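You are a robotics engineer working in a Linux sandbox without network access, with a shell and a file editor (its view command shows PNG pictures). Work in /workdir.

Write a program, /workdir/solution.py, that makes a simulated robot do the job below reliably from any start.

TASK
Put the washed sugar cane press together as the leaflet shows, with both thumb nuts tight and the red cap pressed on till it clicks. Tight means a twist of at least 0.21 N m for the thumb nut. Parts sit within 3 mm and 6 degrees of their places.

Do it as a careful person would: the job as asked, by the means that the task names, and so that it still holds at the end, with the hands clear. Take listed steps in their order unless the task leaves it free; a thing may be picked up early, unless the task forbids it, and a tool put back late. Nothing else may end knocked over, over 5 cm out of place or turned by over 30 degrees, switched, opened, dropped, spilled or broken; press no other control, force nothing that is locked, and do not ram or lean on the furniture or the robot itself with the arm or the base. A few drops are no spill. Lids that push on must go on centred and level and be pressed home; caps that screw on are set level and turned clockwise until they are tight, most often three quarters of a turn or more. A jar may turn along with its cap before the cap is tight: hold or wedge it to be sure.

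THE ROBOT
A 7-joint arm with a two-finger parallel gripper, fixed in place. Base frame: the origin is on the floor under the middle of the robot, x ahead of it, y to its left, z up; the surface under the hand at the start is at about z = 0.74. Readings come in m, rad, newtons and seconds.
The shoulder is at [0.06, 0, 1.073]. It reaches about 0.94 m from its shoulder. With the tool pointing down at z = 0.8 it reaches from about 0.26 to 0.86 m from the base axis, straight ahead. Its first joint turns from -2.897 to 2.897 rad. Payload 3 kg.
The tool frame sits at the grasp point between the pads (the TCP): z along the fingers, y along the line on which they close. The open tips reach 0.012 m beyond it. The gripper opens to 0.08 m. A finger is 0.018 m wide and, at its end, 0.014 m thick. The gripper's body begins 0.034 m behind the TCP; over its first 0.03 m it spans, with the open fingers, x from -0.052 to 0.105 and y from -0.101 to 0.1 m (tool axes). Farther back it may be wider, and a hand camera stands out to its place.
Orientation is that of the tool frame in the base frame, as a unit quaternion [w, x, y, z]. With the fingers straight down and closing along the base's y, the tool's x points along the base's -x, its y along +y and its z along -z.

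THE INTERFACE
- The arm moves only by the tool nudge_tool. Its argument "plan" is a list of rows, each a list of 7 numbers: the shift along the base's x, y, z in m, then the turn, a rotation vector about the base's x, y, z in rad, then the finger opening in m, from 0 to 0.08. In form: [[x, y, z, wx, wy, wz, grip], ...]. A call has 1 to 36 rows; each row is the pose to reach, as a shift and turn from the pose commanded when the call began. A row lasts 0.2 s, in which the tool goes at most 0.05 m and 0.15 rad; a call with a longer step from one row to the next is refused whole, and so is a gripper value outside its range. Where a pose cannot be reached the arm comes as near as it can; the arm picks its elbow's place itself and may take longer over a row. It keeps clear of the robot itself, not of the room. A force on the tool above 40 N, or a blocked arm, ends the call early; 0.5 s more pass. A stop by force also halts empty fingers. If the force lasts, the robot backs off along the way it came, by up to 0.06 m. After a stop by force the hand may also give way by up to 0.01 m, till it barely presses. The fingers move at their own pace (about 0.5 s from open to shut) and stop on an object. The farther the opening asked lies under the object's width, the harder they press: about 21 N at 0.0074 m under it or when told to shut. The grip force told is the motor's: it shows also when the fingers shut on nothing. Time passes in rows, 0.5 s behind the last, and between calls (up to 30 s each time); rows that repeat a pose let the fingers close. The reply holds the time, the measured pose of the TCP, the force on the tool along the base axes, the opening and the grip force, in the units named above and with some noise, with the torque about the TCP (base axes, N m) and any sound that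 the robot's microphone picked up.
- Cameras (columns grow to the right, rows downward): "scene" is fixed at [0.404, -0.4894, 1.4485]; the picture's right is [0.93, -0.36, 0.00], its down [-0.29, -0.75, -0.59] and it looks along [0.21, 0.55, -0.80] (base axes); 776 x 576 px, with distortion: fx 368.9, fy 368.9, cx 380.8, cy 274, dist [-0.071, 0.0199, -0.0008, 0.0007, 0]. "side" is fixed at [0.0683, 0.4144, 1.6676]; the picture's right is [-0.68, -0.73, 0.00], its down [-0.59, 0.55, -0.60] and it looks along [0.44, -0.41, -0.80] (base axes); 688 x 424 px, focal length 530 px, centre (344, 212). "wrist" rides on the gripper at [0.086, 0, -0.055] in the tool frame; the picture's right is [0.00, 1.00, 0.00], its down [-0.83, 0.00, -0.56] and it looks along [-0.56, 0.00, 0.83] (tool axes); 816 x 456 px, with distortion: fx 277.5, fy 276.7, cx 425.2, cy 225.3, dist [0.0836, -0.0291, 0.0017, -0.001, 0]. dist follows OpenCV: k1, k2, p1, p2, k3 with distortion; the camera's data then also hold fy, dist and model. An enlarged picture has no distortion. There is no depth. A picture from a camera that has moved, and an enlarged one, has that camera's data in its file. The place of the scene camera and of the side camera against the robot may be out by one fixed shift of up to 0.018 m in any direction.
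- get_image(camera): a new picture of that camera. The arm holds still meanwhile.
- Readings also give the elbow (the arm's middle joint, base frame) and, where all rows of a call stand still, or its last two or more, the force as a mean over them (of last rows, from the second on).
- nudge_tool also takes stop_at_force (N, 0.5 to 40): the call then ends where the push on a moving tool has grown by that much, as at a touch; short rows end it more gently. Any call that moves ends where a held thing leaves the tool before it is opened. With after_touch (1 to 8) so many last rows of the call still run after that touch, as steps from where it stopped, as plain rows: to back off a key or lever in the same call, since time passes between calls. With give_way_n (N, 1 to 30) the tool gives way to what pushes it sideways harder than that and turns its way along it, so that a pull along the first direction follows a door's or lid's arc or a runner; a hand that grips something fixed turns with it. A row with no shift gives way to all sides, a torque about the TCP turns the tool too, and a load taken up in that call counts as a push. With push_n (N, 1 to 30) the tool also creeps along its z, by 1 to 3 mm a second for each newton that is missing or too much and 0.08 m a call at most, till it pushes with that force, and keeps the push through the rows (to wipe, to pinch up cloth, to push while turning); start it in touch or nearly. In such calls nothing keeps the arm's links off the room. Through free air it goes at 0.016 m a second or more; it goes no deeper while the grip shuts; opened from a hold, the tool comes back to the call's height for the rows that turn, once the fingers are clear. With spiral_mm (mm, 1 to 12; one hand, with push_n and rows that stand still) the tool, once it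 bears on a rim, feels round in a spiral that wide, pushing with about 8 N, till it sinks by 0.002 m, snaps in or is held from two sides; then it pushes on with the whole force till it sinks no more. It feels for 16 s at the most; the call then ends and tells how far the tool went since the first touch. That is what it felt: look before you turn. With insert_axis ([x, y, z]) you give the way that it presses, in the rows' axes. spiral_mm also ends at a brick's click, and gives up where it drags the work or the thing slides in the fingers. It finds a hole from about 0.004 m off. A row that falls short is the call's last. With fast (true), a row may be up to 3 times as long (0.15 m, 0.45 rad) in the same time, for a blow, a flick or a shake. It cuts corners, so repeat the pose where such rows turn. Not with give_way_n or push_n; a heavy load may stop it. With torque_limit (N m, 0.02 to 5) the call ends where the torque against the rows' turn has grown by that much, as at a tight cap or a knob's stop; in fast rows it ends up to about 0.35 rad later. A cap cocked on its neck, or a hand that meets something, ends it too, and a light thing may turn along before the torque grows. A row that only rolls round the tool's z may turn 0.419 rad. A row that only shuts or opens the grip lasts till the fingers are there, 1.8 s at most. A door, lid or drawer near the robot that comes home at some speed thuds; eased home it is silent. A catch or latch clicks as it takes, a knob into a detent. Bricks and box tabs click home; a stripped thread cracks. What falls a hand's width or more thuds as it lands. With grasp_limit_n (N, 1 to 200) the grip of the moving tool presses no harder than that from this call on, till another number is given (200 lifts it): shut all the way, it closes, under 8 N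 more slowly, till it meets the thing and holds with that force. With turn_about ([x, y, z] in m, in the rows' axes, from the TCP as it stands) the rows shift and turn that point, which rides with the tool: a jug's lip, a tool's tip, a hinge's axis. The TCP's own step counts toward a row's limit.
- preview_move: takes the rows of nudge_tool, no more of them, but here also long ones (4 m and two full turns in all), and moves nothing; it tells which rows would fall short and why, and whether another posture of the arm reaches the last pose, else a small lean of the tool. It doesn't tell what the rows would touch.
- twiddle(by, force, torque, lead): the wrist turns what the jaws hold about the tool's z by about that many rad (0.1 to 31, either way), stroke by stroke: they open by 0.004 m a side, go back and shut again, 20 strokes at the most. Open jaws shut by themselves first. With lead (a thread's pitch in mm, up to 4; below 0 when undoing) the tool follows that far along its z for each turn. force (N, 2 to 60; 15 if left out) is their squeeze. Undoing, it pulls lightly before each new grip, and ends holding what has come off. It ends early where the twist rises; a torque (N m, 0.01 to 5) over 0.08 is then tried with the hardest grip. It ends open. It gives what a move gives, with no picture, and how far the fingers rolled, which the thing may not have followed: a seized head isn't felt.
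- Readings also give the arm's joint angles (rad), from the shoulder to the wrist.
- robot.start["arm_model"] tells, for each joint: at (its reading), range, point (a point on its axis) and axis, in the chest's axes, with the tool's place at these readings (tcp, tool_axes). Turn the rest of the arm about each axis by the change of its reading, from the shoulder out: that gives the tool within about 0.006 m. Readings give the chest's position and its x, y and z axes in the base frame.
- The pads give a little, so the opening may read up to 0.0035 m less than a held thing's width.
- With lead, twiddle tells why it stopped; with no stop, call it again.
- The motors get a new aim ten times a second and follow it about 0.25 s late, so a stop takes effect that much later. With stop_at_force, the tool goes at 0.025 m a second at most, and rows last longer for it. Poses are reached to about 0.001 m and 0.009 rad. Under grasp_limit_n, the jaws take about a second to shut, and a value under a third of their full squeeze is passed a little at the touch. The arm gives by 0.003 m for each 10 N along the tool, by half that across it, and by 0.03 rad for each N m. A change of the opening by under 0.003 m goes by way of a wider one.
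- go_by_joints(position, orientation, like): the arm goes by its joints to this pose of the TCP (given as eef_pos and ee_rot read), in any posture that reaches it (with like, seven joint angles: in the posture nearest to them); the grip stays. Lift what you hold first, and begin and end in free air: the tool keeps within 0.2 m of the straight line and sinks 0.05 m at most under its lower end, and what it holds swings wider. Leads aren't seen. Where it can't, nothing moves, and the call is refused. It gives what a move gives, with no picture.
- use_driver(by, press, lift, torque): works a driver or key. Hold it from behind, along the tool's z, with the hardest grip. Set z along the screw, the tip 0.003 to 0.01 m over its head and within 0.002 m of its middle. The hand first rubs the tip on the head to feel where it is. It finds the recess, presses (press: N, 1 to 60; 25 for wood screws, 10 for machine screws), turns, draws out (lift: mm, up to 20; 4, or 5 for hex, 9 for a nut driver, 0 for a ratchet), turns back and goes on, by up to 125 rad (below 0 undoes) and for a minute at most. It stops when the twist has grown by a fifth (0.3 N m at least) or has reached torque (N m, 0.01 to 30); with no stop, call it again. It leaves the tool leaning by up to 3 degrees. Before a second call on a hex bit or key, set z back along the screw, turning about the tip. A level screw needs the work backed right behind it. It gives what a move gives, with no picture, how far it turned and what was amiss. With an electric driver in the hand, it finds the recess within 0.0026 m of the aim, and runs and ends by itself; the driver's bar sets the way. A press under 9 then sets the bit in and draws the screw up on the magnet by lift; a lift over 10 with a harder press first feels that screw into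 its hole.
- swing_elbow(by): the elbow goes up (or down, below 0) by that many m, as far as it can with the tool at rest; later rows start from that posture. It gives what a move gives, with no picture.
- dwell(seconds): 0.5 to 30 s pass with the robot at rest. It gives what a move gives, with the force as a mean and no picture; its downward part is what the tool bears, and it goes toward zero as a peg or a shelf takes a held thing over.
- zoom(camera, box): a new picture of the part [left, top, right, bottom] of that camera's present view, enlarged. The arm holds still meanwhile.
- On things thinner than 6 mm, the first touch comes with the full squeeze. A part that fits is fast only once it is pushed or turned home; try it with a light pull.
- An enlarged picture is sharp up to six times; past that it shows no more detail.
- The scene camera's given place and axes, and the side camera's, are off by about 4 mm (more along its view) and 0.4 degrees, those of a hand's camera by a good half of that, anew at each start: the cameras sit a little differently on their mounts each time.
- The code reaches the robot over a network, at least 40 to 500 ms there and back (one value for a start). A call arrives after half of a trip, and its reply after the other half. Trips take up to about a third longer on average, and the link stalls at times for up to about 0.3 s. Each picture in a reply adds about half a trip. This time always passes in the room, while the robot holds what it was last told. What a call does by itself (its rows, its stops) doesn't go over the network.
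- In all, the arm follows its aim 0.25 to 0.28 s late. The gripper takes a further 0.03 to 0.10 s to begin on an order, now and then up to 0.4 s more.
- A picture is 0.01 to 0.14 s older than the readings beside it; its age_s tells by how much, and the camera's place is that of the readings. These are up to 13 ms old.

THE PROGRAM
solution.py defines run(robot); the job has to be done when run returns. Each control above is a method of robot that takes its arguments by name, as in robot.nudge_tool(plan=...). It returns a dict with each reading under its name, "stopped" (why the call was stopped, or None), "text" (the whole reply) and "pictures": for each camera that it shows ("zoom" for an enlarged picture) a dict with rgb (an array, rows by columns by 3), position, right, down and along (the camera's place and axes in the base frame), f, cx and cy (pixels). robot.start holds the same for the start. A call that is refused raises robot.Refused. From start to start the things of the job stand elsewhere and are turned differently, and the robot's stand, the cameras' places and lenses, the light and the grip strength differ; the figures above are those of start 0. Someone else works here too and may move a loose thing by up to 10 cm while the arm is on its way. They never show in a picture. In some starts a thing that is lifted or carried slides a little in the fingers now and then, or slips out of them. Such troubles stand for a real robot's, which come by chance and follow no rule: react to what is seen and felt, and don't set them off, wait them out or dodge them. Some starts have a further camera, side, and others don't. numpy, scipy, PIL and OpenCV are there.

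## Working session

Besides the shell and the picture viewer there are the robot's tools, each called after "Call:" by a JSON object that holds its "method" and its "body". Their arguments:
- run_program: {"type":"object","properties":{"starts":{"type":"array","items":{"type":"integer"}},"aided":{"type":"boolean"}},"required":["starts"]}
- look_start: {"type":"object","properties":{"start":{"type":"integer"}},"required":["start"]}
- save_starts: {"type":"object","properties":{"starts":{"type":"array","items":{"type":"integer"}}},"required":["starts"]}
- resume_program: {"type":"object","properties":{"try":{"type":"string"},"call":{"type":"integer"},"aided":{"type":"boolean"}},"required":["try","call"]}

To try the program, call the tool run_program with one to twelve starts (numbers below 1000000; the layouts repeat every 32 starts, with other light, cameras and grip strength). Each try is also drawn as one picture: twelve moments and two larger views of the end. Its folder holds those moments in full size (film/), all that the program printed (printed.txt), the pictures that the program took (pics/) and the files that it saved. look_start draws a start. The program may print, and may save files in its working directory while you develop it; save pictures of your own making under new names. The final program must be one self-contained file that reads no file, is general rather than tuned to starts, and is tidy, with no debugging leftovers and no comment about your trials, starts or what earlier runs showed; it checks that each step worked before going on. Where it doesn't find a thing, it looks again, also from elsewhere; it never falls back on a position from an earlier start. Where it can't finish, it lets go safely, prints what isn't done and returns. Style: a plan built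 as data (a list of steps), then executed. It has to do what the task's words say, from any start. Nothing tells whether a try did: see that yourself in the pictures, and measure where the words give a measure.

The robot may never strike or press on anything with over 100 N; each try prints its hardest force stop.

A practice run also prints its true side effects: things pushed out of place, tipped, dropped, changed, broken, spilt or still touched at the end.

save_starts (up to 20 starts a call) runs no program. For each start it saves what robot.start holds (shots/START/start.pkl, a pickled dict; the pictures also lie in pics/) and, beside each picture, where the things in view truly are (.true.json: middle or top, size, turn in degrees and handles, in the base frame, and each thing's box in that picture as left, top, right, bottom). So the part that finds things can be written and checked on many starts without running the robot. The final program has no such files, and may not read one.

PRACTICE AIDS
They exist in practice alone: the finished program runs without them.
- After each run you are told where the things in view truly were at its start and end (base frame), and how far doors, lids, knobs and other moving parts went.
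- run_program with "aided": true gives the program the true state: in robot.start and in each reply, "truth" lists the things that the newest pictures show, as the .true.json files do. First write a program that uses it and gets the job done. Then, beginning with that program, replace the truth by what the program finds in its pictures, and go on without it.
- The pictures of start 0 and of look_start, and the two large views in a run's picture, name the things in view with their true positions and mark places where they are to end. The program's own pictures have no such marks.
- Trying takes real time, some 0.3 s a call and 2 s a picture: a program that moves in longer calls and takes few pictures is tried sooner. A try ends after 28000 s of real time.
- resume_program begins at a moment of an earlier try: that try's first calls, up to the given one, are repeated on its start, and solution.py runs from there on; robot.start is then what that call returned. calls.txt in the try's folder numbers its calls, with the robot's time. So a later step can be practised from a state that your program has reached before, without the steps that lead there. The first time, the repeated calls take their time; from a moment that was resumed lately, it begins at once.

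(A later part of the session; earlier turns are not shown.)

```bash
cd /workdir && cat src/p1_geometry.py
```

```text
"""Put the sugar cane press together as its leaflet shows.

The job is the list PLAN. Every part is found with the hand camera, measured again in the
fingers, set in its seat under force control and checked there before the next one is taken.

Lengths are in mm and angles in rad; z counts from the table top. A pose is a 4 x 4 matrix.
"""
from collections import Counter
from contextlib import contextmanager, suppress
from dataclasses import dataclass, field
from functools import cache, cached_property, reduce
from itertools import chain, islice, product

import cv2
import numpy as np
from numpy.linalg import inv, norm
from scipy.spatial import KDTree
from scipy.spatial.transform import Rotation

DEG = np.pi / 180
TABLE = np.array([0.0, 0.0, 740.0])
SHOULDER = np.array([60.0, 0.0, 333.0])


class Trouble(Exception):
    """A step went wrong in a way that another attempt may mend."""


# ---------------------------------------------------------------- poses

def pose(place=(0, 0, 0), axes=None):
    matrix = np.eye(4)
    matrix[:3, 3] = place
    if axes is not None:
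        matrix[:3, :3] = axes
    return matrix


def shift(x=0.0, y=0.0, z=0.0):
    return pose((x, y, z))


def turn(x=0.0, y=0.0, z=0.0):
    return pose(axes=cv2.Rodrigues(np.array([x, y, z], float))[0])


def twist(six):
    return shift(*six[:3]) @ turn(*six[3:])


def upright(x, y, yaw=0.0, z=0.0):
    return shift(x, y, z) @ turn(z=yaw)


def above(place, height):
    return shift(z=height) @ place


def carry(matrix, points):
    """The points, moved by one pose or by each of a stack of poses."""
    return points @ np.swapaxes(matrix[..., :3, :3], -1, -2) + matrix[..., None, :3, 3]


def turn_between(start, end):
    return Rotation.from_matrix(end[:3, :3] @ start[:3, :3].T).as_rotvec()


def heading(vector):
    return np.arctan2(vector[1], vector[0])


def wrap(angle, period=2 * np.pi):
    return (angle + period / 2) % period - period / 2


def tilt(matrix):
    return np.arccos(np.clip(matrix[2, 2], -1, 1))


def apart(one, other):
    """The distance of two poses in plan view."""
    return norm(one[:2, 3] - other[:2, 3])


def unit(vectors):
    return vectors / (norm(vectors, axis=-1, keepdims=True) + 1e-12)


# ---------------------------------------------------------------- shapes

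def line(start, end, step=1.5):
    """Points along an edge, each followed by the edge's direction."""
    start, end = np.array(start, float), np.array(end, float)
    count = max(1, round(norm(end - start) / step))
    points = start + np.outer((np.arange(count) + 0.5) / count, end - start)
    return np.hstack([points, np.tile(unit(end - start), (count, 1))])


def loop(corners, z, step=1.5):
    corners = [(x, y, z) for x, y in corners]
    return np.vstack([line(a, b, step) for a, b in zip(corners, corners[1:] + corners[:1])])


def ring(radius, z, x=0.0, y=0.0):
    angle = np.linspace(0, 2 * np.pi, int(np.clip(4 * radius, 24, 72)), endpoint=False)
    cos, sin = np.cos(angle), np.sin(angle)
    return np.column_stack([x + radius * cos, y + radius * sin, z + 0 * cos, -sin, cos, 0 * cos])


def rectangle(x0, x1, y0, y1):
    return [(x0, y0), (x1, y0), (x1, y1), (x0, y1)]


def hexagon(flats, phase=0.0):
    angles = phase + np.arange(6) * 60 * DEG
    return [(flats / 3 ** 0.5 * np.cos(a), flats / 3 ** 0.5 * np.sin(a)) for a in angles]


def teeth(flank, z):
    """The flanks and tips of the twelve teeth of a gear, from the corners of one flank."""
    corners = [(x, y, z) for x, y in flank] + [(x, -y, z) for x, y in flank[::-1]]
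    tooth = np.vstack([line(a, b, 2) for a, b in zip(corners, corners[1:])])
    return np.vstack([(tooth.reshape(-1, 3) @ turn(z=k * 30 * DEG)[:3, :3]).reshape(-1, 6)
                      for k in range(12)])


def rod(radius, bottom, top, x=0.0, y=0.0):
    """A solid is (x, y, half length, half width, rounding radius, bottom, top)."""
    return (x, y, 0, 0, radius, bottom, top)


def slab(x0, x1, y0, y1, bottom, top):
    return ((x0 + x1) / 2, (y0 + y1) / 2, (x1 - x0) / 2, (y1 - y0) / 2, 0, bottom, top)


def beside(solid, x, y):
    """How far points lie outside a solid's outline in plan view (below 0: inside)."""
    u, v = abs(x - solid[0]) - solid[2], abs(y - solid[1]) - solid[3]
    return np.hypot(np.maximum(u, 0), np.maximum(v, 0)) + np.minimum(np.maximum(u, v), 0) - solid[4]


def outside(solid, points):
    """How far points lie outside a solid (below 0: inside)."""
    u = beside(solid, points[..., 0], points[..., 1])
    v = np.maximum(solid[5] - points[..., 2], points[..., 2] - solid[6])
    return np.hypot(np.maximum(u, 0), np.maximum(v, 0)) + np.minimum(np.maximum(u, v), 0)


def lowest(solids, place):
    """The height of the lowest corner of these solids."""
    x, y, long, wide, radius, bottom, top = np.array(solids).T
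    up = place[2, :3]
    return place[2, 3] + np.min(x * up[0] + y * up[1] - long * abs(up[0]) - wide * abs(up[1])
                                - radius * norm(up[:2]) + np.minimum(bottom * up[2], top * up[2]))


def surface(solid):
    """Points spread over a solid's faces."""
    x, y, long, wide, radius, bottom, top = solid
    step = max(4.5, max(long, wide) / 14)
    axes = [np.linspace(-half, half, int(2 * half / step) + 2)
            for half in (long + radius, wide + radius, (top - bottom) / 2)]
    cube = np.stack(np.meshgrid(*axes, indexing="ij"), axis=-1)
    shell = np.ones(cube.shape[:3], bool)
    shell[1:-1, 1:-1, 1:-1] = False
    points = cube[shell]
    if radius:
        points[:, :2] = unit(points[:, :2]) * abs(points[:, :2]).max(axis=1, keepdims=True)
    return points + (x, y, (top + bottom) / 2)


def hidden(points, eye, solids, skin):
    """Which points the solids, made thinner by skin, hide from the eye."""
    steps = np.cumsum(np.linspace(0.8, 6, 24))
    rays = points[:, None] + unit(eye - points)[:, None] * steps[:, None]
    covered = np.zeros(len(points), bool)
    for solid in solids:
        level = (rays[..., 2] > solid[5] + skin / 3) & (rays[..., 2] < solid[6] - skin)
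        covered |= (level & (beside(solid, rays[..., 0], rays[..., 1]) < -skin)).any(axis=1)
    return covered


@dataclass
class Shape:
    """What a kind of thing looks like, how much room it takes and how it is gripped."""
    solids: list
    edges: list = field(default_factory=list)
    smooth: tuple = ()        # the solids whose round sides show as outlines
    period: float = 0.0       # the turn after which it looks the same; 0 if it is round
    swing: float = np.pi      # how far it may be turned against the press
    tint: str = "steel"
    level: float = 10.0       # the height at which it shows that tint best
    rests: tuple = (np.eye(4),)               # the usual ways for it to lie on the table, upright first
    topple: float = 180.0     # how far from these it may come to lie after a fall, in degrees
    twins: tuple = ()         # turns after which only a close look tells it from how it was
    steady: float = 15.0      # the tilt from which it still falls back on its foot, in degrees
    stations: tuple = ()      # where it is gripped: the grasp point and the width there, the usual one first
    spins: tuple = tuple(range(0, 360, 10))   # the hand's headings that suit it, in degrees

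    @cached_property
    def height(self):
        return max(solid[6] for solid in self.solids)

    @cached_property
    def round(self):
        return self.period < 1

    @cached_property
    def cloud(self):
        return np.vstack([surface(solid) for solid in self.solids])

    @cached_property
    def middle(self):
        return (self.cloud.min(axis=0) + self.cloud.max(axis=0)) / 2

    @cached_property
    def size(self):
        return norm(self.cloud - self.middle, axis=1).max()

    @cached_property
    def core(self):
        """The part of it that a close look takes in."""
        return self.cloud[abs(self.cloud[:, 0]) < 45]

    def outline(self, eye):
        """The edges in sight of an eye, all in the thing's own frame."""
        found = list(self.edges)
        for x, y, _, _, radius, bottom, top in (self.solids[i] for i in self.smooth):
            away = eye[:2] - (x, y)
            if norm(away) > 2 * radius:
                for side in (1, -1):
                    angle = heading(away) + side * np.arccos(radius / norm(away))
                    foot = (x + radius * np.cos(angle), y + radius * np.sin(angle))
                    found.append(line((*foot, bottom + 1), (*foot, top - 1)))
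        found = np.vstack(found)
        return found[~hidden(found[:, :3], eye, self.solids, 1.1)]


def come_to_rest(shape, place, floor=0.0):
    """Where a thing that is a little tilted comes to stand or lie."""
    axis, middle = place[:3, 2], place @ shift(*shape.middle)
    level = unit(axis * ((0, 0, 1) if abs(axis[2]) > 0.7 else (1, 1, 0)))
    place = pose(middle[:3, 3], turn(*np.cross(axis, level))[:3, :3] @ place[:3, :3]) @ shift(*-shape.middle)
    return above(place, floor - lowest(shape.solids, place))


def block(long, wide, high, **more):
    corners = rectangle(-long / 2, long / 2, -wide / 2, wide / 2)
    edges = [loop(corners, 0, 8), loop(corners, high, 8), *(line((*at, 0), (*at, high), 8) for at in corners)]
    return Shape([slab(-long / 2, long / 2, -wide / 2, wide / 2, 0, high)], edges, period=180 * DEG, **more)


def fingers(opening):
    """The hand is described in the tool's frame."""
    half = opening / 2
    return [slab(-wide, wide, *sorted((side * half, side * (half + thick))), back, tip) for side in (1, -1)
            for wide, thick, back, tip in ((9, 14, -5, 12), (9.5, 16.5, -9, -5), (10, 19.5, -14, -9), (10.5, 26, -34, -14))]


MOUNT = pose((85.65, 0, -54.55), np.array([[0, 1, 0], [-0.8269, 0, -0.5623], [-0.5623, 0, 0.8269]]).T)
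PALM = [slab(-23, 23, -102, 101, -50, -34), slab(-32, 32, -103, 103, -105, -50), slab(-52, -30, -19, 19, -97, -42),
        slab(66, 112, -15, 15, -86, -45), slab(30, 66, -15, 15, -105, -66), rod(52, -250, -105)]


def hex_shaft(top):
    return [loop(hexagon(9.0), top, 0.8), loop(hexagon(11.0), top - 1, 0.8),
            *(line((x, y, 87), (x, y, top - 2), 2) for x, y in hexagon(11.0))]


FRONT, LEFT, RIGHT = (-16.1, 0.0), (16.3, 36.0), (16.3, -36.0)
SOCKETS = (FRONT, LEFT, RIGHT)
POSTS = ((0.0, 88.0), (0.0, -88.0))
DRAIN = (-70.0, 0.0)
TRAY = (-99.5, 48.5, -109.5, 109.5)
FLOOR = 40.0
ROLLER_SOLIDS = [rod(7, 0, 18.5), rod(22.3, 18.5, 73.5), rod(7, 73.5, 85.5)]
ROLLER_EDGES = [ring(6.5, 0.5), ring(22, 19), ring(21.8, 73.3)]
BARREL = ((0, 0, 48, 45), (0, 0, 65, 45), (0, 0, 32, 45))
ROLLER_RESTS = (np.eye(4), shift(-46, 0, 22.3) @ turn(y=90 * DEG))

SHAPES = {
    "press": Shape(
        [slab(*TRAY, 0, FLOOR), rod(23, 40, 51, *DRAIN), slab(-124.5, -99, -5.5, 5.5, 0, 32),
         *(slab(x - 2.5, x + 2.5, *TRAY[2:], 40, 47) for x in (-97, 46)),
         *(slab(*TRAY[:2], y - 2.5, y + 2.5, 40, 47) for y in (-107, 107)),
         slab(-90, -66, -129, 129, 0, 9), slab(16, 40, -129, 129, 0, 9),
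         *(rod(16, 40, 56, *at) for at in SOCKETS), *(rod(8, 40, 121, *at) for at in POSTS),
         *(rod(4, 121, 142.5, *at) for at in POSTS)],
        [*(ring(radius, 56.5, *at) for at in SOCKETS for radius in (11.2, 15.0)),
         ring(18.3, 51.5, *DRAIN), ring(21.9, 51.5, *DRAIN)], period=360 * DEG),
    "leaflet": Shape(
        [slab(0, 306, -210, 210, -4, 0)], [loop(rectangle(0, 306, -210, 210), 0, 8)],
        period=360 * DEG, swing=36 * DEG, level=0, rests=(turn(y=-60 * DEG),)),
    "carton": block(130, 200, 170, tint="gold", level=0),
    "holder": block(70, 240, 21, tint="gold", level=18),
    "strainer": Shape(
        [rod(17, 0, 9), rod(20.9, 9, 22.3)], [ring(20.9, 22.3), ring(19.65, 22.3), ring(20.9, 9), ring(17, 0)],
        smooth=(0, 1), level=18, stations=((0, 0, 24.5, 42), (0, 0, 17, 42), (0, 0, 11, 42))),
    "bushing": Shape(
        [rod(9.8, 0, 14), rod(14, 14, 22)],
        [ring(14, 22), ring(8.25, 22), ring(14, 14), ring(9.8, 1), ring(7.25, 0)],
        smooth=(0, 1), tint="gold", level=17, stations=((0, 0, 27.5, 28), (0, 0, 17, 28), (0, 0, 3, 19.6))),
    "short roller": Shape(
        [*ROLLER_SOLIDS, rod(6.2, 85.5, 107)], [*ROLLER_EDGES, ring(5.3, 106.6)], smooth=(0, 1, 2, 3),
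        level=70, rests=ROLLER_RESTS, steady=0, stations=((0, 0, 99, 11), *BARREL)),
    "long roller": Shape(
        [*ROLLER_SOLIDS, rod(6.2, 85.5, 115), rod(4, 115, 125)], [*ROLLER_EDGES, ring(3.5, 124.6)],
        smooth=(0, 1, 2, 3, 4), level=70, rests=ROLLER_RESTS, steady=0, stations=((0, 0, 102, 11), *BARREL)),
    "short shaft": Shape([rod(6.2, 85.5, 107)], hex_shaft(107), period=60 * DEG),
    "long shaft": Shape([rod(6.2, 85.5, 115), rod(4.6, 115, 125)],
                        [*hex_shaft(115), ring(3.5, 124.6)], period=60 * DEG),
    "plate": Shape(
        [slab(-29, 29, -105, 105, 0, 12)],
        [loop(rectangle(-29, 29, -105, 105), 12, 4), *(ring(7.62, 12, *at) for at in SOCKETS),
         *(ring(4.72, 12, *at) for at in POSTS)],
        period=360 * DEG, tint="green", topple=26, steady=0,
        stations=tuple((0, y, 17, 58) for y in (0, 15, -15, 30, -30)), spins=(90, 270)),
    "nut": Shape(
        [rod(14, 0, 12)],
        [ring(13.35, 12), ring(14.05, 11.2), ring(4.35, 12), ring(14.05, 0), ring(5.4, 0), ring(4.35, 0.8)],
        smooth=(0,), tint="gold", twins=(shift(z=12) @ turn(x=np.pi),),
        stations=((0, 0, 14, 28), (0, 0, 6, 28), (0, 0, -2, 28))),
    "gear": Shape(
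        [rod(27.3, 0, 14)],
        [teeth([(19, 2.4), (22.7, 2.2), (26.9, 0.85)], 13.3), teeth([(19, 1.6), (22.7, 1.4), (25.9, 0.3)], 14),
         loop(hexagon(11.7), 13, 1), loop(hexagon(13.7), 14, 1)],
        period=30 * DEG, tint="dark", topple=70, twins=(turn(z=30 * DEG),),
        stations=((0, 0, 14, 53),), spins=tuple(range(15, 360, 30))),
    "crank": Shape(
        [rod(14, 0, 14), slab(12, 104, -8, 8, 0, 8), rod(11, 8, 62, x=96)],
        [ring(13.45, 14), ring(14.25, 13.2), loop(hexagon(11.9, 30 * DEG), 13, 1), loop(hexagon(13.9, 30 * DEG), 14, 1),
         line((16, 8, 7.5), (84, 8, 7.5), 2), line((16, -8, 7.5), (84, -8, 7.5), 2)],
        smooth=(2,), period=360 * DEG, tint="green", topple=20, steady=10,
        rests=(np.eye(4), shift(z=14) @ turn(x=90 * DEG), shift(z=14) @ turn(x=-90 * DEG)),
        stations=((0, 0, 14, 28), (96, 0, 45, 21)), spins=(0, 10, -10, 20, -20, 160, 200, 90, 270)),
    "cap": Shape(
        [rod(11.9, 0, 16.3)], [ring(8.9, 16.3), ring(11.9, 13.3), ring(11.9, 0), ring(4, 0)],
        smooth=(0,), tint="red", stations=((0, 0, 14, 24), (0, 0, 8, 24), (0, 0, 3, 24))),
}


@dataclass(eq=False)
class Thing:
    kind: str
    place: np.ndarray
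    fixed: bool = False       # the press, and every part once it sits in its seat
    measured: bool = False    # seen from near by since it last moved

    @property
    def shape(self):
        return SHAPES[self.kind]

    @property
    def cloud(self):
        return carry(self.place, self.shape.cloud)

    @property
    def middle(self):
        return carry(self.place, self.shape.middle[None])[0]

    def distance(self, points):
        local = carry(inv(self.place), points)
        return np.min([outside(solid, local) for solid in self.shape.solids], axis=0)
```

```bash
cd /workdir && ls runs/021_start22 | head -100 | tr '\n' ' '; echo; grep -n "TROUBLE" runs/021_start22/log.txt | cut -c1-200
```

```text
calls.txt film film.png fit001.jpg fit001.pkl fit002.jpg fit002.pkl fit003.jpg fit003.pkl fit004.jpg fit004.pkl fit005.jpg fit005.pkl fit006.jpg fit006.pkl fit007.jpg fit007.pkl fit008.jpg fit008.pkl fit009.jpg fit009.pkl fit010.jpg fit010.pkl fit011.jpg fit011.pkl fit012.jpg fit012.pkl fit013.jpg fit013.pkl fit014.jpg fit014.pkl fit015.jpg fit015.pkl fit016.jpg fit016.pkl fit017.jpg fit017.pkl fit018.jpg fit018.pkl fit019.jpg fit019.pkl fit020.jpg fit020.pkl fit021.jpg fit021.pkl fit022.jpg fit022.pkl fit023.jpg fit023.pkl fit024.jpg fit024.pkl fit025.jpg fit025.pkl fit026.jpg fit026.pkl fit027.jpg fit027.pkl fit028.jpg fit028.pkl fit029.jpg fit029.pkl fit030.jpg fit030.pkl fit031.jpg fit031.pkl fit032.jpg fit032.pkl fit033.jpg fit033.pkl fit034.jpg fit034.pkl fit035.jpg fit035.pkl fit036.jpg fit036.pkl fit037.jpg fit037.pkl fit038.jpg fit038.pkl fit039.jpg fit039.pkl fit040.jpg fit040.pkl fit041.jpg fit041.pkl fit042.jpg fit042.pkl fit043.jpg fit043.pkl fit044.jpg fit044.pkl fit045.jpg fit045.pkl fit046.jpg fit046.pkl fit047.jpg fit047.pkl fit048.jpg fit048.pkl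 fit049.jpg 
250:TROUBLE the plate slipped out of the fingers
362:TROUBLE the nut slipped out of the fingers
538:TROUBLE the crank slipped out of the fingers
583:TROUBLE the crank slipped out of the fingers
611:TROUBLE the hand finds no way to grip the crank
634:TROUBLE the hand finds no way to grip the crank
654:TROUBLE the hand finds no way to grip the crank
678:TROUBLE the hand finds no way to grip the crank
697:TROUBLE the hand finds no way to grip the crank
```

```bash
cd /workdir && sed -n 520,640p runs/021_start22/log.txt | grep -v "^   #.* nu [0-9]* (" | cut -c1-230
```

```text
   skew [0.28, 0.37, -0.21]
  fit46 check 0.85 d [0.73, -0.77, 0.36] rot [0.3, 0.0, -0.4] 
STEP 13 crank (-16.1, 0.0) after call 372 real 1310
   skew [0.12, 0.38, 0.16]
  fit47 shaft 0.96 d [-0.18, 0.23, -0.08] rot [0.0, 0.0, -2.0] 
 grip crank (-58.4 574.8 14.0 roll 99.3 lean 0.0,0.0) [0.0, 0.0, 14.0] 46 1.04 False
  fit48 inspect 0.85 d [-0.72, -0.13, 0.0] rot [0.0, 0.0, -0.3] (-59.1 574.7 0.0 yaw 40.6 tilt 0.0)
   rivals crank 0.85
 grip crank (-59.1 574.7 14.0 roll 98.9 lean 0.0,0.0) [0.0, 0.0, 14.0] 46 1.04 False
   #378 t1312 nu 3 stop_=8 (-59.5 574.9 77.8 roll 98.9 lean -0.1,0.1) w46.0 F-0,0,-0.2 T-0.01,-0.04,-0.04 q1.2,0.6,-1.3 
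   #379 t1316 nu 16 stop_=6 (-59.5 574.9 13.8 roll 98.8 lean -0.1,0.2) w46.0 F-0,-0,-0.3 T0.02,-0.01,0.02 q1.3,0.5,-1.3 
TROUBLE the crank slipped out of the fingers
   skew [-1.85, -0.06, -0.13]
   skew [0.16, 0.14, 0.26]
   skew [0.25, 0.26, -0.04]
  hunt5 crank 0.45 (249.3 456.5 58.1 yaw 126.3 tilt 91.5) crank 0.40 (278.8 426.8 67.3 yaw -36.5 tilt 76.1)
   skew [0.33, 0.32, 0.21]
   skew [-0.06, 0.34, 0.21]
   skew [-0.0, 0.55, -0.02]
   skew [0.2, 0.32, 0.42]
   #399 t1390 sw by=0.2 (-31.8 703.6 317.5 roll -52.2 lean 12.4,9.5) w79.8 F1,1,-0.6 T0.00,0.01,-0.04 q1.5,0.2,0.9 out of reach, approached as far as the arm can: row 1
   skew [0.04, 0.29, 0.32]
   skew [0.28, 0.4, 0.14]
   skew [0.12, 0.43, -0.21]
   skew [0.21, 0.66, 0.4]
  found carton 893,440; leaflet 501,639 L; holder 148,756; crank 11,559; cap 674,293
   skew [0.2, 0.26, 0.28]
  fit49 shaft 0.96 d [-0.04, 0.35, -0.83] rot [0.0, 0.0, -1.9] 
   skew [0.36, -0.05, 0.41]
   skew [-0.08, 0.39, 0.18]
   skew [0.07, 0.39, 0.38]
  hunt6 crank 0.75 (12.3 559.7 0.9 yaw 2.9 tilt 0.9) crank 0.73 (12.8 559.7 1.4 yaw 2.9 tilt 0.9)
 grip crank (12.8 559.7 14.0 roll 68.1 lean 0.0,-0.0) [0.0, 0.0, 14.0] 46 1.02 False
   #418 t1463 nu 3 stop_=8 (10.4 560.4 76.6 roll 67.8 lean 0.3,-0.1) w45.9 F-1,-1,-0.4 T0.01,0.00,-0.02 q1.2,0.4,-0.9 
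   #420 t1468 nu 16 stop_=6 (13.1 559.3 14.5 roll 68.1 lean 0.4,-0.1) w45.9 F0,1,0.0 T0.00,-0.01,-0.01 q1.3,0.3,-0.9 
TROUBLE the crank slipped out of the fingers
   skew [-1.83, 0.33, -1.82]
   skew [-0.13, 0.33, 0.14]
  hunt7 crank 0.53 (244.0 459.5 52.0 yaw 125.8 tilt 110.1) crank 0.50 (245.8 456.8 49.5 yaw 124.3 tilt 111.0)
   skew [0.0, 0.44, 0.09]
   skew [0.29, 0.25, 0.32]
   skew [-0.05, 0.45, -0.11]
   skew [0.09, -0.06, 0.35]
   skew [-0.12, 0.2, 0.47]
   skew [-0.14, 0.51, 0.34]
   skew [-0.2, 0.49, 0.15]
   skew [0.42, 0.29, -0.05]
  found crank 243,459 L; carton 892,440; leaflet 508,643 L; holder 148,756; cap 674,292
   skew [0.15, 0.37, 0.11]
  fit50 shaft 0.97 d [0.02, 0.48, -0.88] rot [0.0, 0.0, -1.6] 
TROUBLE the hand finds no way to grip the crank
   skew [0.16, 0.37, 0.21]
   skew [0.03, 0.15, 0.27]
   skew [0.26, 0.17, 0.18]
   skew [0.23, 0.16, 0.41]
   skew [0.34, 0.46, 0.14]
   #461 t1580 sw by=0.2 (3.0 669.3 316.1 roll -74.2 lean 15.7,4.2) w80.0 F-2,-0,-0.8 T-0.02,0.00,0.01 q1.4,0.2,1.2 out of reach, approached as far as the arm can: row 1
   skew [0.36, 0.49, 0.15]
   skew [0.05, 0.37, 0.23]
   skew [-0.14, 0.64, 0.34]
   skew [0.16, 0.27, 0.6]
  found crank 243,459 L; carton 893,440; leaflet 507,642 L; holder 149,756; cap 674,292
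  fit51 shaft 0.96 d [-0.21, 0.11, -0.3] rot [0.0, 0.0, -1.7] 
TROUBLE the hand finds no way to grip the crank
   skew [-0.39, 0.2, -0.0]
   skew [0.18, 0.15, 0.42]
```

```bash
cd /workdir && cat src/p2_vision.py src/p3_detect.py
```

```text
# ---------------------------------------------------------------- pictures and fitting

def look_up(image, pixels):
    grid = np.atleast_2d(pixels[..., 0]).astype(np.float32), np.atleast_2d(pixels[..., 1]).astype(np.float32)
    return cv2.remap(image, *grid, cv2.INTER_LINEAR).reshape(pixels.shape[:-1] + image.shape[2:])


class View:
    """A picture and the camera that took it. fix mends the camera's reported pose."""

    def __init__(self, picture, fix=np.eye(4), opening=None):
        self.rgb = np.asarray(picture["rgb"])
        axes = np.column_stack([picture["right"], picture["down"], picture["along"]])
        self.reported = pose(1000 * np.array(picture["position"]) - TABLE,
                             Rotation.from_matrix(axes).as_matrix())
        self.pose = self.reported @ fix
        self.focal = np.array([picture["f"], picture.get("fy", picture["f"])], float)
        self.centre = np.array([picture["cx"], picture["cy"]]) - 0.5
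        self.lens = np.array(picture.get("dist", np.zeros(5)), float)
        self.size = np.array(self.rgb.shape[1::-1])
        self.grains = {}
        self.clear = np.ones(self.rgb.shape[:2], np.float32)
        for solid in fingers(opening) if opening is not None else ():
            corners = self.project(carry(self.reported @ inv(MOUNT), surface(solid)))
            cv2.fillConvexPoly(self.clear, cv2.convexHull(corners.astype(np.int32)), 0)

    @property
    def eye(self):
        return self.pose[:3, 3]

    def project(self, points):
        seen = (points - self.eye) @ self.pose[:3, :3]
        flat = seen[..., :2] / np.maximum(seen[..., 2:], 1e-3)
        if self.lens.any():
            k1, k2, p1, p2, k3 = self.lens
            x, y = flat[..., 0], flat[..., 1]
            r2 = np.minimum(x * x + y * y, 3.2)
            gain = 1 + r2 * (k1 + r2 * (k2 + r2 * k3))
            flat = np.stack([x * gain + 2 * p1 * x * y + p2 * (r2 + 2 * x * x),
                             y * gain + p1 * (r2 + 2 * y * y) + 2 * p2 * x * y], axis=-1)
        return np.clip(self.centre + self.focal * flat, -9999, 9999)

    def shows(self, points):
        return look_up(self.clear, self.project(points)) > 0.99

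    def scale(self, point):
        """Pixels to the mm at a point."""
        return self.focal[0] / max((point - self.eye) @ self.pose[:3, 2], 20)

    def across(self, place, edges):
        """Where edge points of a thing at that place (or places) show, and the normals there."""
        pixels = self.project(carry(place, edges[:, :3]))
        along = unit(self.project(carry(place, edges[:, :3] + 0.1 * edges[:, 3:])) - pixels)
        return pixels, along[..., ::-1] * (1, -1)

    def slopes(self, blur):
        image = cv2.GaussianBlur(22 * np.sqrt(self.rgb.astype(np.float32) + 10), (0, 0), blur)
        return cv2.Sobel(image, -1, 1, 0) / 8, cv2.Sobel(image, -1, 0, 1) / 8

    @cached_property
    def sharp_slopes(self):
        return self.slopes(0.9)

    def grain(self, blur):
        """The direction of the edges, as the cosine and sine of its double, fading where they are faint."""
        if blur not in self.grains:
            gx, gy = self.slopes(blur)
            xx, xy, yy = ((a * b).sum(axis=2) for a, b in ((gx, gx), (gx, gy), (gy, gy)))
            self.grains[blur] = np.dstack([xx - yy, 2 * xy]) / (xx + yy + 25 / blur ** 1.4)[..., None]
        return self.grains[blur]

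    def agreement(self, places, middle, edges, step):
        """How many of a thing's edge points the picture bears out, at each of places round a middle one."""
        nx, ny = self.across(middle, edges)[1].T
        grain = self.grain(1.5 ** round(np.log(max(1, 0.45 * step * self.scale(middle[:3, 3]))) / np.log(1.5)))
        found = look_up(grain, self.project(carry(places, edges[:, :3])))
        return found[..., 0] @ (nx * nx - ny * ny) + found[..., 1] @ (2 * nx * ny)

    def nearest_edges(self, pixels, normals, reach):
        """How far along its normal each point has an edge of the picture, and if it has one."""
        offsets = np.arange(-np.ceil(2 * reach) - 1, np.ceil(2 * reach) + 2) / 2
        grid = (pixels[:, None] + offsets[:, None] * normals[:, None]).astype(np.float32)
        gx, gy = (cv2.remap(slope, grid, None, cv2.INTER_CUBIC) for slope in self.sharp_slopes)
        nx, ny = normals[:, 0, None, None], normals[:, 1, None, None]
        steep, askew = norm(gx * nx + gy * ny, axis=2), norm(gx * ny - gy * nx, axis=2)
        mid = steep[:, 1:-1]
        peak = (mid >= steep[:, :-2]) & (mid > steep[:, 2:]) & (mid > 2.2) & (mid > 1.5 * askew[:, 1:-1])
        worth = peak * np.minimum(mid, 25) ** 0.5 * np.exp(-(offsets[1:-1] / reach) ** 2)
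        best, rows = worth.argmax(axis=1), np.arange(len(pixels))
        before, at, after = (steep[rows, best + k] for k in range(3))
        fine = np.clip(0.25 * (before - after) / np.minimum(before - 2 * at + after, -1e-6), -0.5, 0.5)
        return offsets[best + 1] + fine, worth.max(axis=1) > 0


def sighted(shape, place, view, screens=()):
    """The edges of a thing that a view shows. screens are (pose, solids) that may hide them."""
    edges = shape.outline((inv(place) @ view.pose)[:3, 3])
    points = carry(place, edges[:, :3])
    clear = view.shows(points)
    for frame, solids in screens:
        back = inv(frame)
        clear &= ~hidden(carry(back, points), (back @ view.pose)[:3, 3], solids, 0.2)
    return edges[clear]


def rank(shape, places, views, step, screens=(), most=1000):
    """How well the views' edges agree with a thing at each of places that lie step apart."""
    marks = np.zeros(len(places))
    changes = np.flatnonzero(np.diff(places[:, :3, :3], axis=0).any(axis=(1, 2)))
    for members in np.split(np.arange(len(places)), changes + 1):
        middle, weight = pose(places[members, :3, 3].mean(axis=0), places[members[0], :3, :3]), 1e-6
        for view in views:
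            edges = sighted(shape, middle, view, screens)
            edges = edges[::len(edges) // most + 1]
            if len(edges) >= 10:
                scale = view.scale(middle[:3, 3])
                marks[members] += scale * view.agreement(places[members], middle, edges, step)
                weight += scale * len(edges)
        marks[members] /= weight
    return marks


def screens_of(things):
    return [(thing.place, thing.shape.solids) for thing in things]


def credit(thing, known, views):
    """How well the views bear out a thing, less what they show of the known things that it would hide."""
    def count(each, view, screens):
        edges = sighted(each.shape, each.place, view, screens_of(screens))
        return (view.agreement(each.place, each.place, edges, 0.5), len(edges)) if len(edges) else (0, 0)

    near = [other for other in known if other.distance(thing.cloud).min() < 25]
    gain, weight = 0.0, 1.0
    for view in views:
        borne_out, in_sight = count(thing, view, known)
        gain += borne_out - sum(count(other, view, [])[0] - count(other, view, [thing])[0] for other in near)
        weight += max(in_sight, 0.7 * count(thing, view, [])[1], 30)
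    return gain / weight


def refine(shape, start, views, slack, reaches, pivot=None, screens=(), mount_slack=(0,) * 6):
    """Fit a thing's edges to the views' edges.

    slack says how far it may shift along and turn about the axes of pivot; mount_slack does the
    same for the camera on its mount. Gives the pose, the share of edges found and the mount's change.
    """
    pivot = start if pivot is None else pivot
    rest = inv(pivot) @ start
    slack = np.array([*slack, *mount_slack], float)
    free = np.flatnonzero(slack)
    state, support = np.zeros(12), 0.0

    def placed(values, view):
        return view.pose @ inv(twist(values[6:])) @ inv(view.pose) @ pivot @ twist(values[:6]) @ rest

    for reach in reaches:
        slopes, misses, hits = [], [], []
        for view in views:
            place = placed(state, view)
            edges = sighted(shape, place, view, screens)
            if len(edges) < 10:
                continue
            scale = view.scale(carry(place, edges[:, :3]).mean(axis=0))
            pixels, normals = view.across(place, edges)
            miss, hit = view.nearest_edges(pixels, normals, max(1.0, reach * scale))
            moved = np.array([placed(state + 1e-3 * slack * (np.arange(12) == i), view) for i in free])
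            change = ((view.project(carry(moved, edges[:, :3])) - pixels) * normals).sum(axis=2).T
            slopes.append(1e3 * change[hit] / scale)
            misses.append(miss[hit] / scale)
            hits.append(hit)
        if sum(map(len, misses)) < 8:
            return start, 0.0, np.eye(4)
        slopes, misses = np.vstack(slopes), np.concatenate(misses)
        support = np.concatenate(hits).mean()
        trust = 40 * len(hits) / len(misses) / 0.2 ** 2
        step = np.zeros(len(free))
        for _ in range(6):
            weights = trust / (1 + ((misses - slopes @ step) / (0.35 * reach)) ** 2)
            step = np.linalg.solve(slopes.T @ (slopes * weights[:, None]) + np.eye(len(free)),
                                   slopes.T @ (weights * misses) - state[free] / slack[free])
        state[free] += step * slack[free]
    return pivot @ twist(state[:6]) @ rest, support, twist(state[6:])


def grid_of(start, pivot, xs=(0,), ys=(0,), zs=(0,), turns=(np.eye(4),)):
    """The start pose turned about the pivot by each of turns and shifted along the pivot's axes."""
    moves = np.array(np.meshgrid(xs, ys, zs)).reshape(3, -1).T @ pivot[:3, :3].T
    places = np.repeat([pivot @ each @ inv(pivot) @ start for each in turns], len(moves), axis=0)
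    places[:, :3, 3] += np.tile(moves, (len(turns), 1))
    return places


def span(reach, step):
    return np.arange(-round(reach / step), round(reach / step) + 1) * step


def best_fit(shape, places, views, step, slack, pivot=None, screens=(), tries=3):
    """Refine the likeliest few of the places; gives the best pose and its share of edges found."""
    marks = rank(shape, places, views, step, screens)
    probes = np.vstack(shape.edges)[::7, :3]
    reaches = (1.3 * step, step, 0.7 * step, 0.5, 0.4, 0.35)
    fits = []
    for _ in range(tries):
        start = places[marks.argmax()]
        about = start if pivot is None else start @ pivot
        fits.append(refine(shape, start, views, slack, reaches, about, screens)[:2])
        marks[norm(carry(places - start, probes), axis=2).max(axis=1) < 1.8 * step] = -1
    return max(fits, key=lambda fit: fit[1])


# ---------------------------------------------------------------- finding things

CELL = 3.0
BENCH = (-276, 400, -585, 585)    # the part of the table that is searched, in the press's frame
FAMILIES = (("carton",), ("leaflet",), ("holder",), ("plate",), ("crank",), ("gear",), ("cap",),
            ("bushing", "nut"), ("strainer",), ("short roller", "long roller"))


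def attitudes(shape):
    """The ways in which a thing may be turned after a fall."""
    notch = np.clip(5.5 / shape.size, 5 * DEG, 18 * DEG)
    tip = max(notch, 9 * DEG)
    for lean in np.linspace(0, shape.topple * DEG, round(shape.topple * DEG / tip) + 1):
        bearings = np.linspace(0, 2 * np.pi, int(2 * np.pi * np.sin(lean) / tip) + 1, endpoint=False)
        for bearing, yaw in product(bearings, np.arange(0, shape.period or notch, notch)):
            for rest in shape.rests if shape.topple < 90 else shape.rests[:1]:
                yield turn(*lean * turn(z=bearing)[:2, 0]) @ turn(z=yaw) @ pose(axes=rest[:3, :3])


class Chart:
    """A piece of the table seen from above, put together from views."""

    def __init__(self, frame, bounds, views):
        self.frame, self.views = frame, views
        x, y = np.meshgrid(np.arange(*bounds[:2], CELL), np.arange(*bounds[2:], CELL))
        self.cells = np.dstack([x, y, 0 * x])
        self.tints = [self.classify(view) for view in views]

    def points(self, z):
        return carry(self.frame, self.cells + (0, 0, z))

    def classify(self, view):
        """Masks of a view's colours, judged against the table's colour."""
        image = np.log(cv2.GaussianBlur(view.rgb.astype(np.float32), (0, 0), 0.7) + 8)
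        green = (image[..., 1] - image[..., 0] > 0.11) & (image[..., 1] - image[..., 2] > 0.03)
        ground = carry(self.frame, np.dstack(np.meshgrid(span(220, 10) - 50, span(580, 10), [0])))
        seen = look_up(image, view.project(ground))[view.shows(ground)]
        r, g, b = cv2.split(image - np.median(seen, axis=0).astype(np.float32) if len(seen) else image)
        red = r - g > 0.6
        gold = (g - b > 0.2) & ~green
        plain = ~(red | gold | green)
        busy = norm(np.concatenate(view.slopes(1.0), axis=2), axis=2) > 7
        steel = plain & ((2 * g - b - r < -0.065) | busy)
        return {"green": green, "red": red, "gold": gold, "dark": plain & (g < -0.6), "steel": steel}

    def tint(self, name, z):
        """How much of a colour each cell shows at a height, over all views that see it."""
        total, weight, points = 0.0, 1e-3, self.points(z)
        for view, masks in zip(self.views, self.tints):
            pixels = view.project(points)
            sharpness = (400 / norm(points - view.eye, axis=2)) ** 2
            total = total + sharpness * look_up(masks[name] * view.clear, pixels)
            weight = weight + sharpness * look_up(view.clear, pixels)
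        return (total / weight).astype(np.float32)

    def matches(self, evidence, marks, yaws, taken, count):
        """The poses at which the marks, turned by one of yaws, cover most and their surroundings least."""
        half = int(norm(marks[:, :2], axis=1).max() / CELL) + 5
        fits = []
        for yaw in yaws:
            inner = np.zeros((2 * half + 1,) * 2, np.float32)
            inner[tuple(np.round(carry(turn(z=yaw), marks)[:, 1::-1] / CELL + half).astype(int).T)] = 1
            inner = cv2.morphologyEx(inner, cv2.MORPH_CLOSE, np.ones((3, 3) if half < 40 else (7, 7)))
            outer = cv2.dilate(inner, np.ones((3, 3)), iterations=3) - inner
            fits.append(cv2.filter2D(evidence, -1, inner / inner.sum() - 0.8 * outer / outer.sum(),
                                     borderType=cv2.BORDER_REPLICATE))
        best, which = np.max(fits, axis=0) * ~taken, np.argmax(fits, axis=0)
        found = []
        while len(found) < count and best.max() > 0.15:
            cell = np.unravel_index(best.argmax(), best.shape)
            found.append((best[cell], self.frame @ upright(*self.cells[cell][:2], yaws[which[cell]])))
            best[norm(self.cells - self.cells[cell], axis=2) < max(22, half)] = 0
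        return found

    def offers(self, kinds, known, count):
        """For each likely spot, a (mark, thing) of each of these kinds that look alike."""
        shape, offers = SHAPES[kinds[0]], []
        for rest in shape.rests:
            cloud, level = carry(rest, shape.cloud), carry(rest, np.array([[0, 0, shape.level]]))[0, 2]
            cloud = cloud[abs(cloud[:, 2] - level) < 45]
            size = norm(cloud[:, :2], axis=1).max()
            step, notch = max(2.0, size / 40), max(5 / size, 3 * DEG)
            period = shape.period if abs(rest[2, 2]) > 0.99 else 2 * np.pi
            yaws = span(min(period / 2, shape.swing), notch) if period > 1 else [0.0]
            turns = [turn(z=yaw + flip) for yaw in span(min(period / 2, 4 * notch), notch)
                     for flip in ((0, np.pi) if np.ptp(yaws) > 4 else (0,))]
            taken = np.any([(thing.distance(self.points(level)) < 8) | (thing.distance(self.points(3)) < 6)
                            for thing in known], axis=0)
            for colour, start in self.matches(self.tint(shape.tint, level), cloud, yaws, taken,
                                              count + (2 if size > 90 else 10)):
                places = grid_of(start @ rest, start, span(5 * step, step), span(size / 6 + 3 * step, step), turns=turns)
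                offers.append([])
                for kind in kinds:
                    place = places[rank(SHAPES[kind], places, self.views, step).argmax()]
                    place = refine(SHAPES[kind], place, self.views, (3, 3, 0, 0, 0, 0.05 * (period > 0)),
                                   (3, 2.5, 2, 2), place @ inv(rest))[0]
                    mark = rank(SHAPES[kind], place[None], self.views, 1.0)[0] + 0.3 * colour
                    offers[-1].append((mark, Thing(kind, place)))
        return offers

    def search(self, wanted, known):
        """Finds up to so many things of each kind, clear of those that are known."""
        found = []
        for family in FAMILIES:
            kinds = [kind for kind in family if wanted.get(kind)]
            count, chosen = sum(wanted[kind] for kind in kinds), []
            offers = self.offers(kinds, known + found, count) if kinds else []
            for offer in sorted(offers, key=lambda offer: -max(mark for mark, _ in offer)):
                mark, thing = max(offer, key=lambda each: each[0])
                others = known + found + [each[0][1] for each in chosen]
                free = all((other.distance(thing.cloud) < 1).mean() < 0.12 for other in others)
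                trace_offer(offer, free)  #D
                if free and mark > 0.33 and len(chosen) < count:
                    chosen.append(offer)
            chosen.sort(key=lambda offer: offer[-1][0] - offer[0][0])
            found += [offer[0 if rank_ < wanted[kinds[0]] else -1][1] for rank_, offer in enumerate(chosen)]
        return found

    def relief(self, known, border):
        """The height of the upright things among the known, on these cells and a border of more cells."""
        rows, columns = (np.arange(-border, count + border) * CELL for count in self.cells.shape[:2])
        points = carry(self.frame, np.dstack(np.meshgrid(columns, rows, [0])) + self.cells[0, 0])
        heights = np.zeros(points.shape[:2], np.float32)
        for thing in (thing for thing in known if tilt(thing.place) < 10 * DEG):
            x, y, _ = np.moveaxis(carry(inv(thing.place), points), -1, 0)
            for solid in thing.shape.solids:
                heights = np.maximum(heights, (beside(solid, x, y) < -1) * (thing.place[2, 3] + solid[6]))
        return heights

    def landings(self, shape, known):
        """Stacks of the poses in which a fallen thing may rest on the table, on the press or sunk in a hole."""
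        border = int(shape.size / CELL) + 1
        ground, (rows, columns) = self.relief(known, border), self.cells.shape[:2]
        skip = 1 + (shape.size > 65)
        for attitude in attitudes(shape):
            cloud = carry(attitude, shape.cloud - shape.middle)
            below = np.full((2 * border + 1,) * 2, np.inf)
            np.minimum.at(below, tuple(np.round(cloud[:, 1::-1] / CELL + border).astype(int).T), cloud[:, 2])
            z = reduce(np.maximum, (ground[i:i + rows:skip, j:j + columns:skip] - below[i, j]
                                    for i, j in np.argwhere(below < np.inf)))
            middles = np.dstack([self.cells[::skip, ::skip, :2], z]).reshape(-1, 3)
            if tilt(attitude) < 40 * DEG:
                perched = middles[middles[:, 2] + below.min() > 48]
                middles = np.vstack([middles, *(perched - (0, 0, down) for down in (5, 10, 15))])
            places = np.repeat([attitude @ shift(*-shape.middle)], len(middles), axis=0)
            places[:, :3, 3] += middles
            yield self.frame @ places

    def coloured(self, shape, places):
        """The share of a thing's surface that shows its colour, at each of the places."""
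        probes = carry(places, 0.8 * (shape.cloud[::len(shape.cloud) // 12] - shape.middle) + shape.middle)
        return np.mean([look_up(masks[shape.tint] * view.clear, view.project(probes)).mean(axis=1)
                        for view, masks in zip(self.views, self.tints)], axis=0)

    def hunt(self, kind, known):
        """The likeliest pose of a thing that may lie any way up, as (mark, thing)."""
        shape, likely = SHAPES[kind], []
        for places in self.landings(shape, known):
            colours = self.coloured(shape, places)
            likeliest = (colours > max(0.4, colours.max() - 0.35)).nonzero()
            places, colours = places[likeliest], colours[likeliest]
            tiles = (places[:, :2, 3] - places[:, :2, 3].min(axis=0, initial=9999)) // 90 @ (1, 100)
            for tile in np.unique(tiles):
                members = np.flatnonzero(tiles == tile)
                marks = rank(shape, places[members], self.views, CELL + shape.size / 50, most=70) + 0.3 * colours[members]
                likely += [(marks[i], places[members[i]].copy()) for i in np.argsort(-marks)[:3]]
        starts = []
        for _, place in sorted(likely, key=lambda each: -each[0]):
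            near = [other for other in starts if norm(carry(place - other, shape.middle[None])) < 8]
            if len(starts) < 40 and len(near) < 8 and sum(place[:3, 2] @ other[:3, 2] > 0.9 for other in near) < 2:
                starts.append(place)
        if not starts:
            return 0.0, None
        fits = sorted((self.fitted(kind, start, known) for start in starts), key=lambda fit: -fit[0])
        fits += [self.fitted(kind, fits[0][1].place @ twin, known) for twin in shape.twins]
        trace_hunt(self, [None] + fits, known)  #D
        mark, thing = max(fits, key=lambda fit: fit[0])
        for floor in (0, FLOOR):
            rest = come_to_rest(shape, thing.place, floor)
            if norm(carry(rest - thing.place, shape.cloud), axis=1).max() < 3:
                thing.place = rest
        return mark, thing

    def fitted(self, kind, start, known):
        """A thing fitted freely to the views, as (mark, thing). The mark is 0 where a known thing is."""
        shape = SHAPES[kind]
        thing = Thing(kind, refine(shape, start, self.views, (3, 3, 3, 0.2, 0.2, 0.1 * bool(shape.period)),
                                   (4, 3, 2, 1.5, 1, 0.7, 0.5), start @ shift(*shape.middle), screens_of(known))[0])
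        free = all(norm(other.middle - thing.middle) > 9 for other in known)
        return credit(thing, known, self.views) if free else 0.0, thing


def spot_press(view):
    """The likeliest pose of the press in a view, by its green rim and sockets, with a mark up to 1."""
    chart = Chart(np.eye(4), (-100, 1000, -750, 950), [view])
    green, best = chart.tint("green", 50), (0.0, None)
    cells = np.dstack(np.meshgrid(span(135, CELL), span(135, CELL), [0]))
    for yaw in np.arange(0, 360, 6) * DEG:
        x, y, _ = np.moveaxis(carry(turn(z=-yaw), cells), -1, 0)
        edge = beside(slab(*TRAY, 0, 0), x, y)
        socket = np.min([np.hypot(x - at[0], y - at[1]) for at in SOCKETS], axis=0)
        zones = (0.6, (edge < 1) & (edge > -6)), (0.4, socket < 17), (-1.0, (edge < -12) & (socket > 25))
        fit = cv2.filter2D(green, -1, sum(weight * zone / zone.sum() for weight, zone in zones))
        if fit.max() > best[0]:
            best = fit.max(), upright(*chart.cells[np.unravel_index(fit.argmax(), fit.shape)][:2], yaw)
    return best


def calibrate(press, views):
    """From views all round the press: its pose, the camera's true place on its mount, and the support."""
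    shape = SHAPES["press"]
    places = grid_of(press, press, span(34, 2), span(34, 2), turns=[turn(z=yaw) for yaw in span(6 * DEG, 3 * DEG)])
    fits = [best_fit(shape, places, [view], 2, (8, 8, 8, 0.01, 0.01, 0.05)) for view in views]
    rows = np.vstack([support ** 2 * np.hstack([np.eye(3, 2), -view.pose[:3, :3], fit[:3, 3:]])
                      for view, (fit, support) in zip(views, fits)])
    x, y, *offset = np.linalg.lstsq(rows[:, :5], rows[:, 5], rcond=None)[0]
    press = upright(x, y, heading(sum(support ** 2 * fit[:3, 0] for fit, support in fits)))
    for view in views:
        view.pose = view.pose @ shift(*offset)
    press, support, change = refine(shape, press, views, (5, 5, 0, 0, 0, 0.05),
                                    (2, 1.5, 1, 0.7, 0.5, 0.5, 0.4, 0.35), mount_slack=(4, 4, 4, 0.006, 0.006, 0.006))
    log('calib', np.array([s for _, s in fits]), ps(press), support, (shift(*offset) @ change)[:3, 3], 1000 * turn_between(np.eye(4), change))  #D
    return press, inv(views[0].reported) @ views[0].pose @ change, support
```

```bash
cd /workdir && for d in runs/01[789]_start* runs/021_start*; do grep -H -E "hunt[0-9]|TROUBLE" $d/log.txt | sed -e 's#runs/##; s#/log.txt##; s/_start/_/' | awk '{ if ($0 ~ /TROUBLE/) print; else print $1,$2,$3,$4,$5,$6,$7,$8,$9,$10,$11,$12}' ; done | cut -c1-110 | grep "^021" 
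```

```text
021_17:TROUBLE the gear slipped out of the fingers
021_17: hunt1 gear 0.19 (701.9 -72.7 57.3 yaw 74.2 tilt 68.8) gear
021_17: hunt2 gear 0.65 (651.3 -259.2 1.1 yaw 32.4 tilt 0.5) gear
021_21:TROUBLE the plate slipped out of the fingers
021_21: hunt1 plate 0.12 (323.6 464.4 40.6 yaw -134.4 tilt 30.3) plate
021_21: hunt2 plate 0.92 (217.1 561.5 0.5 yaw 42.3 tilt 0.2) plate
021_22:TROUBLE the plate slipped out of the fingers
021_22: hunt1 plate 0.26 (260.3 379.0 -0.2 yaw -139.3 tilt 1.3) plate
021_22: hunt2 plate 0.92 (235.0 357.7 0.3 yaw 40.8 tilt 0.3) plate
021_22:TROUBLE the nut slipped out of the fingers
021_22: hunt3 nut 0.02 (287.3 570.3 157.8 yaw 48.7 tilt 53.1) nut
021_22: hunt4 nut 0.69 (521.9 415.6 -0.3 yaw 45.2 tilt 2.8) nut
021_22:TROUBLE the crank slipped out of the fingers
021_22: hunt5 crank 0.45 (249.3 456.5 58.1 yaw 126.3 tilt 91.5) crank
021_22: hunt6 crank 0.75 (12.3 559.7 0.9 yaw 2.9 tilt 0.9) crank
021_22:TROUBLE the crank slipped out of the fingers
021_22: hunt7 crank 0.53 (244.0 459.5 52.0 yaw 125.8 tilt 110.1) crank
021_22:TROUBLE the hand finds no way to grip the crank
021_22:TROUBLE the hand finds no way to grip the crank
021_22:TROUBLE the hand finds no way to grip the crank
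021_22:TROUBLE the hand finds no way to grip the crank
021_22:TROUBLE the hand finds no way to grip the crank
021_23:TROUBLE the gear slipped out of the fingers
021_23: hunt1 gear 0.45 (495.5 440.9 54.6 yaw 64.6 tilt 64.4) gear
021_23: hunt2 gear 0.20 (465.2 351.9 173.2 yaw 85.7 tilt 67.2) gear
021_23:TROUBLE the fingers did not close on the gear
021_23: hunt3 gear 0.47 (519.3 420.6 31.9 yaw 110.9 tilt 68.3) gear
021_23: hunt4 gear 0.14 (412.3 369.7 146.4 yaw 91.6 tilt 74.2) gear
021_23: hunt5 gear 0.69 (356.2 229.2 -0.1 yaw 85.5 tilt 1.4) gear
021_23:TROUBLE the gear did not go in
021_23: hunt6 gear 0.36 (501.8 434.4 55.9 yaw 113.0 tilt 64.6) gear
021_23: hunt7 gear 0.66 (816.3 136.1 0.8 yaw 93.7 tilt 0.3) gear
021_23:TROUBLE the gear is not where it was seen
021_23: hunt8 gear 0.21 (508.5 439.3 17.2 yaw 6.7 tilt 70.6) gear
021_23: hunt9 gear 0.65 (291.3 473.2 0.3 yaw 75.2 tilt 0.4) gear
021_24:TROUBLE the short roller slipped out of the fingers
021_24: hunt1 short roller 0.15 (512.4 403.1 101.4 yaw 148.2 tilt 122.9)
021_24: hunt2 long roller 0.14 (468.9 410.1 45.0 yaw 43.9 tilt 27.1)
021_24: hunt3 short roller 0.52 (214.7 653.6 22.9 yaw 56.1 tilt 90.0)
021_24: hunt4 long roller 0.47 (214.7 653.6 22.8 yaw 56.0 tilt 89.9)
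021_24: hunt5 short roller 0.50 (46.7 586.3 21.9 yaw 70.1 tilt 89.6)
021_24: hunt6 long roller 0.45 (46.7 586.3 21.9 yaw 70.1 tilt 89.5)
021_24: hunt7 short roller 0.49 (52.4 577.6 21.8 yaw 69.8 tilt 89.8)
021_24: hunt8 long roller 0.43 (52.4 577.6 21.8 yaw 69.7 tilt 89.6)
021_24: hunt9 short roller 0.49 (52.4 577.0 23.3 yaw 72.1 tilt 91.3)
021_24: hunt10 long roller 0.42 (52.6 576.9 23.3 yaw 72.1 tilt 91.4)
021_24: hunt11 short roller 0.48 (48.1 585.6 -0.0 yaw 45.0 tilt 0.3)
021_24: hunt12 long roller 0.40 (48.1 585.6 0.2 yaw 45.0 tilt 0.2)
021_24:TROUBLE the crank slipped out of the fingers
021_24: hunt13 crank 0.41 (474.1 469.2 66.4 yaw -132.2 tilt 86.4) crank
021_24: hunt14 crank 0.77 (379.1 321.6 0.8 yaw -68.9 tilt 1.3) crank
021_24: hunt15 crank 0.71 (241.4 384.7 0.7 yaw -76.4 tilt 1.3) crank
021_24:TROUBLE the cap slipped out of the fingers
021_24: hunt16 cap 0.84 (563.3 93.5 16.1 yaw 45.0 tilt 179.8) cap
021_24: hunt17 cap 0.68 (578.7 92.8 10.7 yaw 100.4 tilt 85.2) cap
021_24: hunt18 cap 0.85 (574.7 92.1 -0.2 yaw 45.0 tilt 0.3) cap
021_27:TROUBLE the fingers did not close on the bushing
021_27:TROUBLE the long roller slipped out of the fingers
021_27: hunt1 long roller 0.19 (490.7 362.4 110.1 yaw 155.7 tilt 151.6)
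021_27: hunt2 long roller 0.56 (-4.9 648.3 23.0 yaw 63.9 tilt 90.0)
021_27:TROUBLE the long roller slipped out of the fingers
021_27: hunt3 long roller 0.20 (549.8 383.0 -0.0 yaw 45.6 tilt 26.0)
021_27: hunt4 long roller 0.59 (-30.7 662.0 22.0 yaw 25.6 tilt 89.8)
021_27: hunt5 long roller 0.53 (-7.5 686.8 22.3 yaw 90.3 tilt 89.7)
021_27: hunt6 long roller 0.50 (-7.6 686.5 0.2 yaw 45.0 tilt 0.1)
021_27:TROUBLE the long roller slipped out of the fingers
021_27: hunt7 long roller 0.19 (544.5 379.3 7.4 yaw 47.8 tilt 28.2)
021_27: hunt8 long roller 0.60 (40.8 664.2 22.8 yaw 60.6 tilt 90.0)
021_27: hunt9 long roller 0.57 (-9.6 685.9 22.3 yaw 90.1 tilt 89.8)
021_27: hunt10 long roller 0.54 (-7.6 686.3 0.7 yaw 45.0 tilt 0.1)
021_27:TROUBLE no nut was found
021_27: hunt11 nut 0.16 (362.6 502.7 157.8 yaw 50.3 tilt 61.3) nut
021_27: hunt12 nut 0.67 (517.7 47.5 0.2 yaw 45.1 tilt 1.4) nut
021_27:TROUBLE the cap slipped out of the fingers
021_27: hunt13 cap 0.67 (511.1 351.9 -0.8 yaw 45.1 tilt 0.3) cap
021_27: hunt14 cap 0.87 (573.1 333.6 -0.1 yaw 45.1 tilt 0.1) cap
021_28:TROUBLE no nut was found
021_28: hunt1 nut 0.07 (430.2 430.9 153.9 yaw 48.9 tilt 54.2) nut
021_28:TROUBLE no nut was found
021_28: hunt2 nut 0.03 (403.4 454.0 162.5 yaw 45.3 tilt 113.6) nut
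021_28: hunt3 nut 0.69 (640.3 -15.3 -0.2 yaw 45.2 tilt 3.6) nut
021_28:TROUBLE the arm touched something
021_31:TROUBLE the nut slipped out of the fingers
021_31: hunt1 nut 0.13 (431.3 501.9 153.4 yaw 48.7 tilt 54.8) nut
021_31: hunt2 nut 0.68 (581.9 262.8 -0.2 yaw 45.0 tilt 2.6) nut
```

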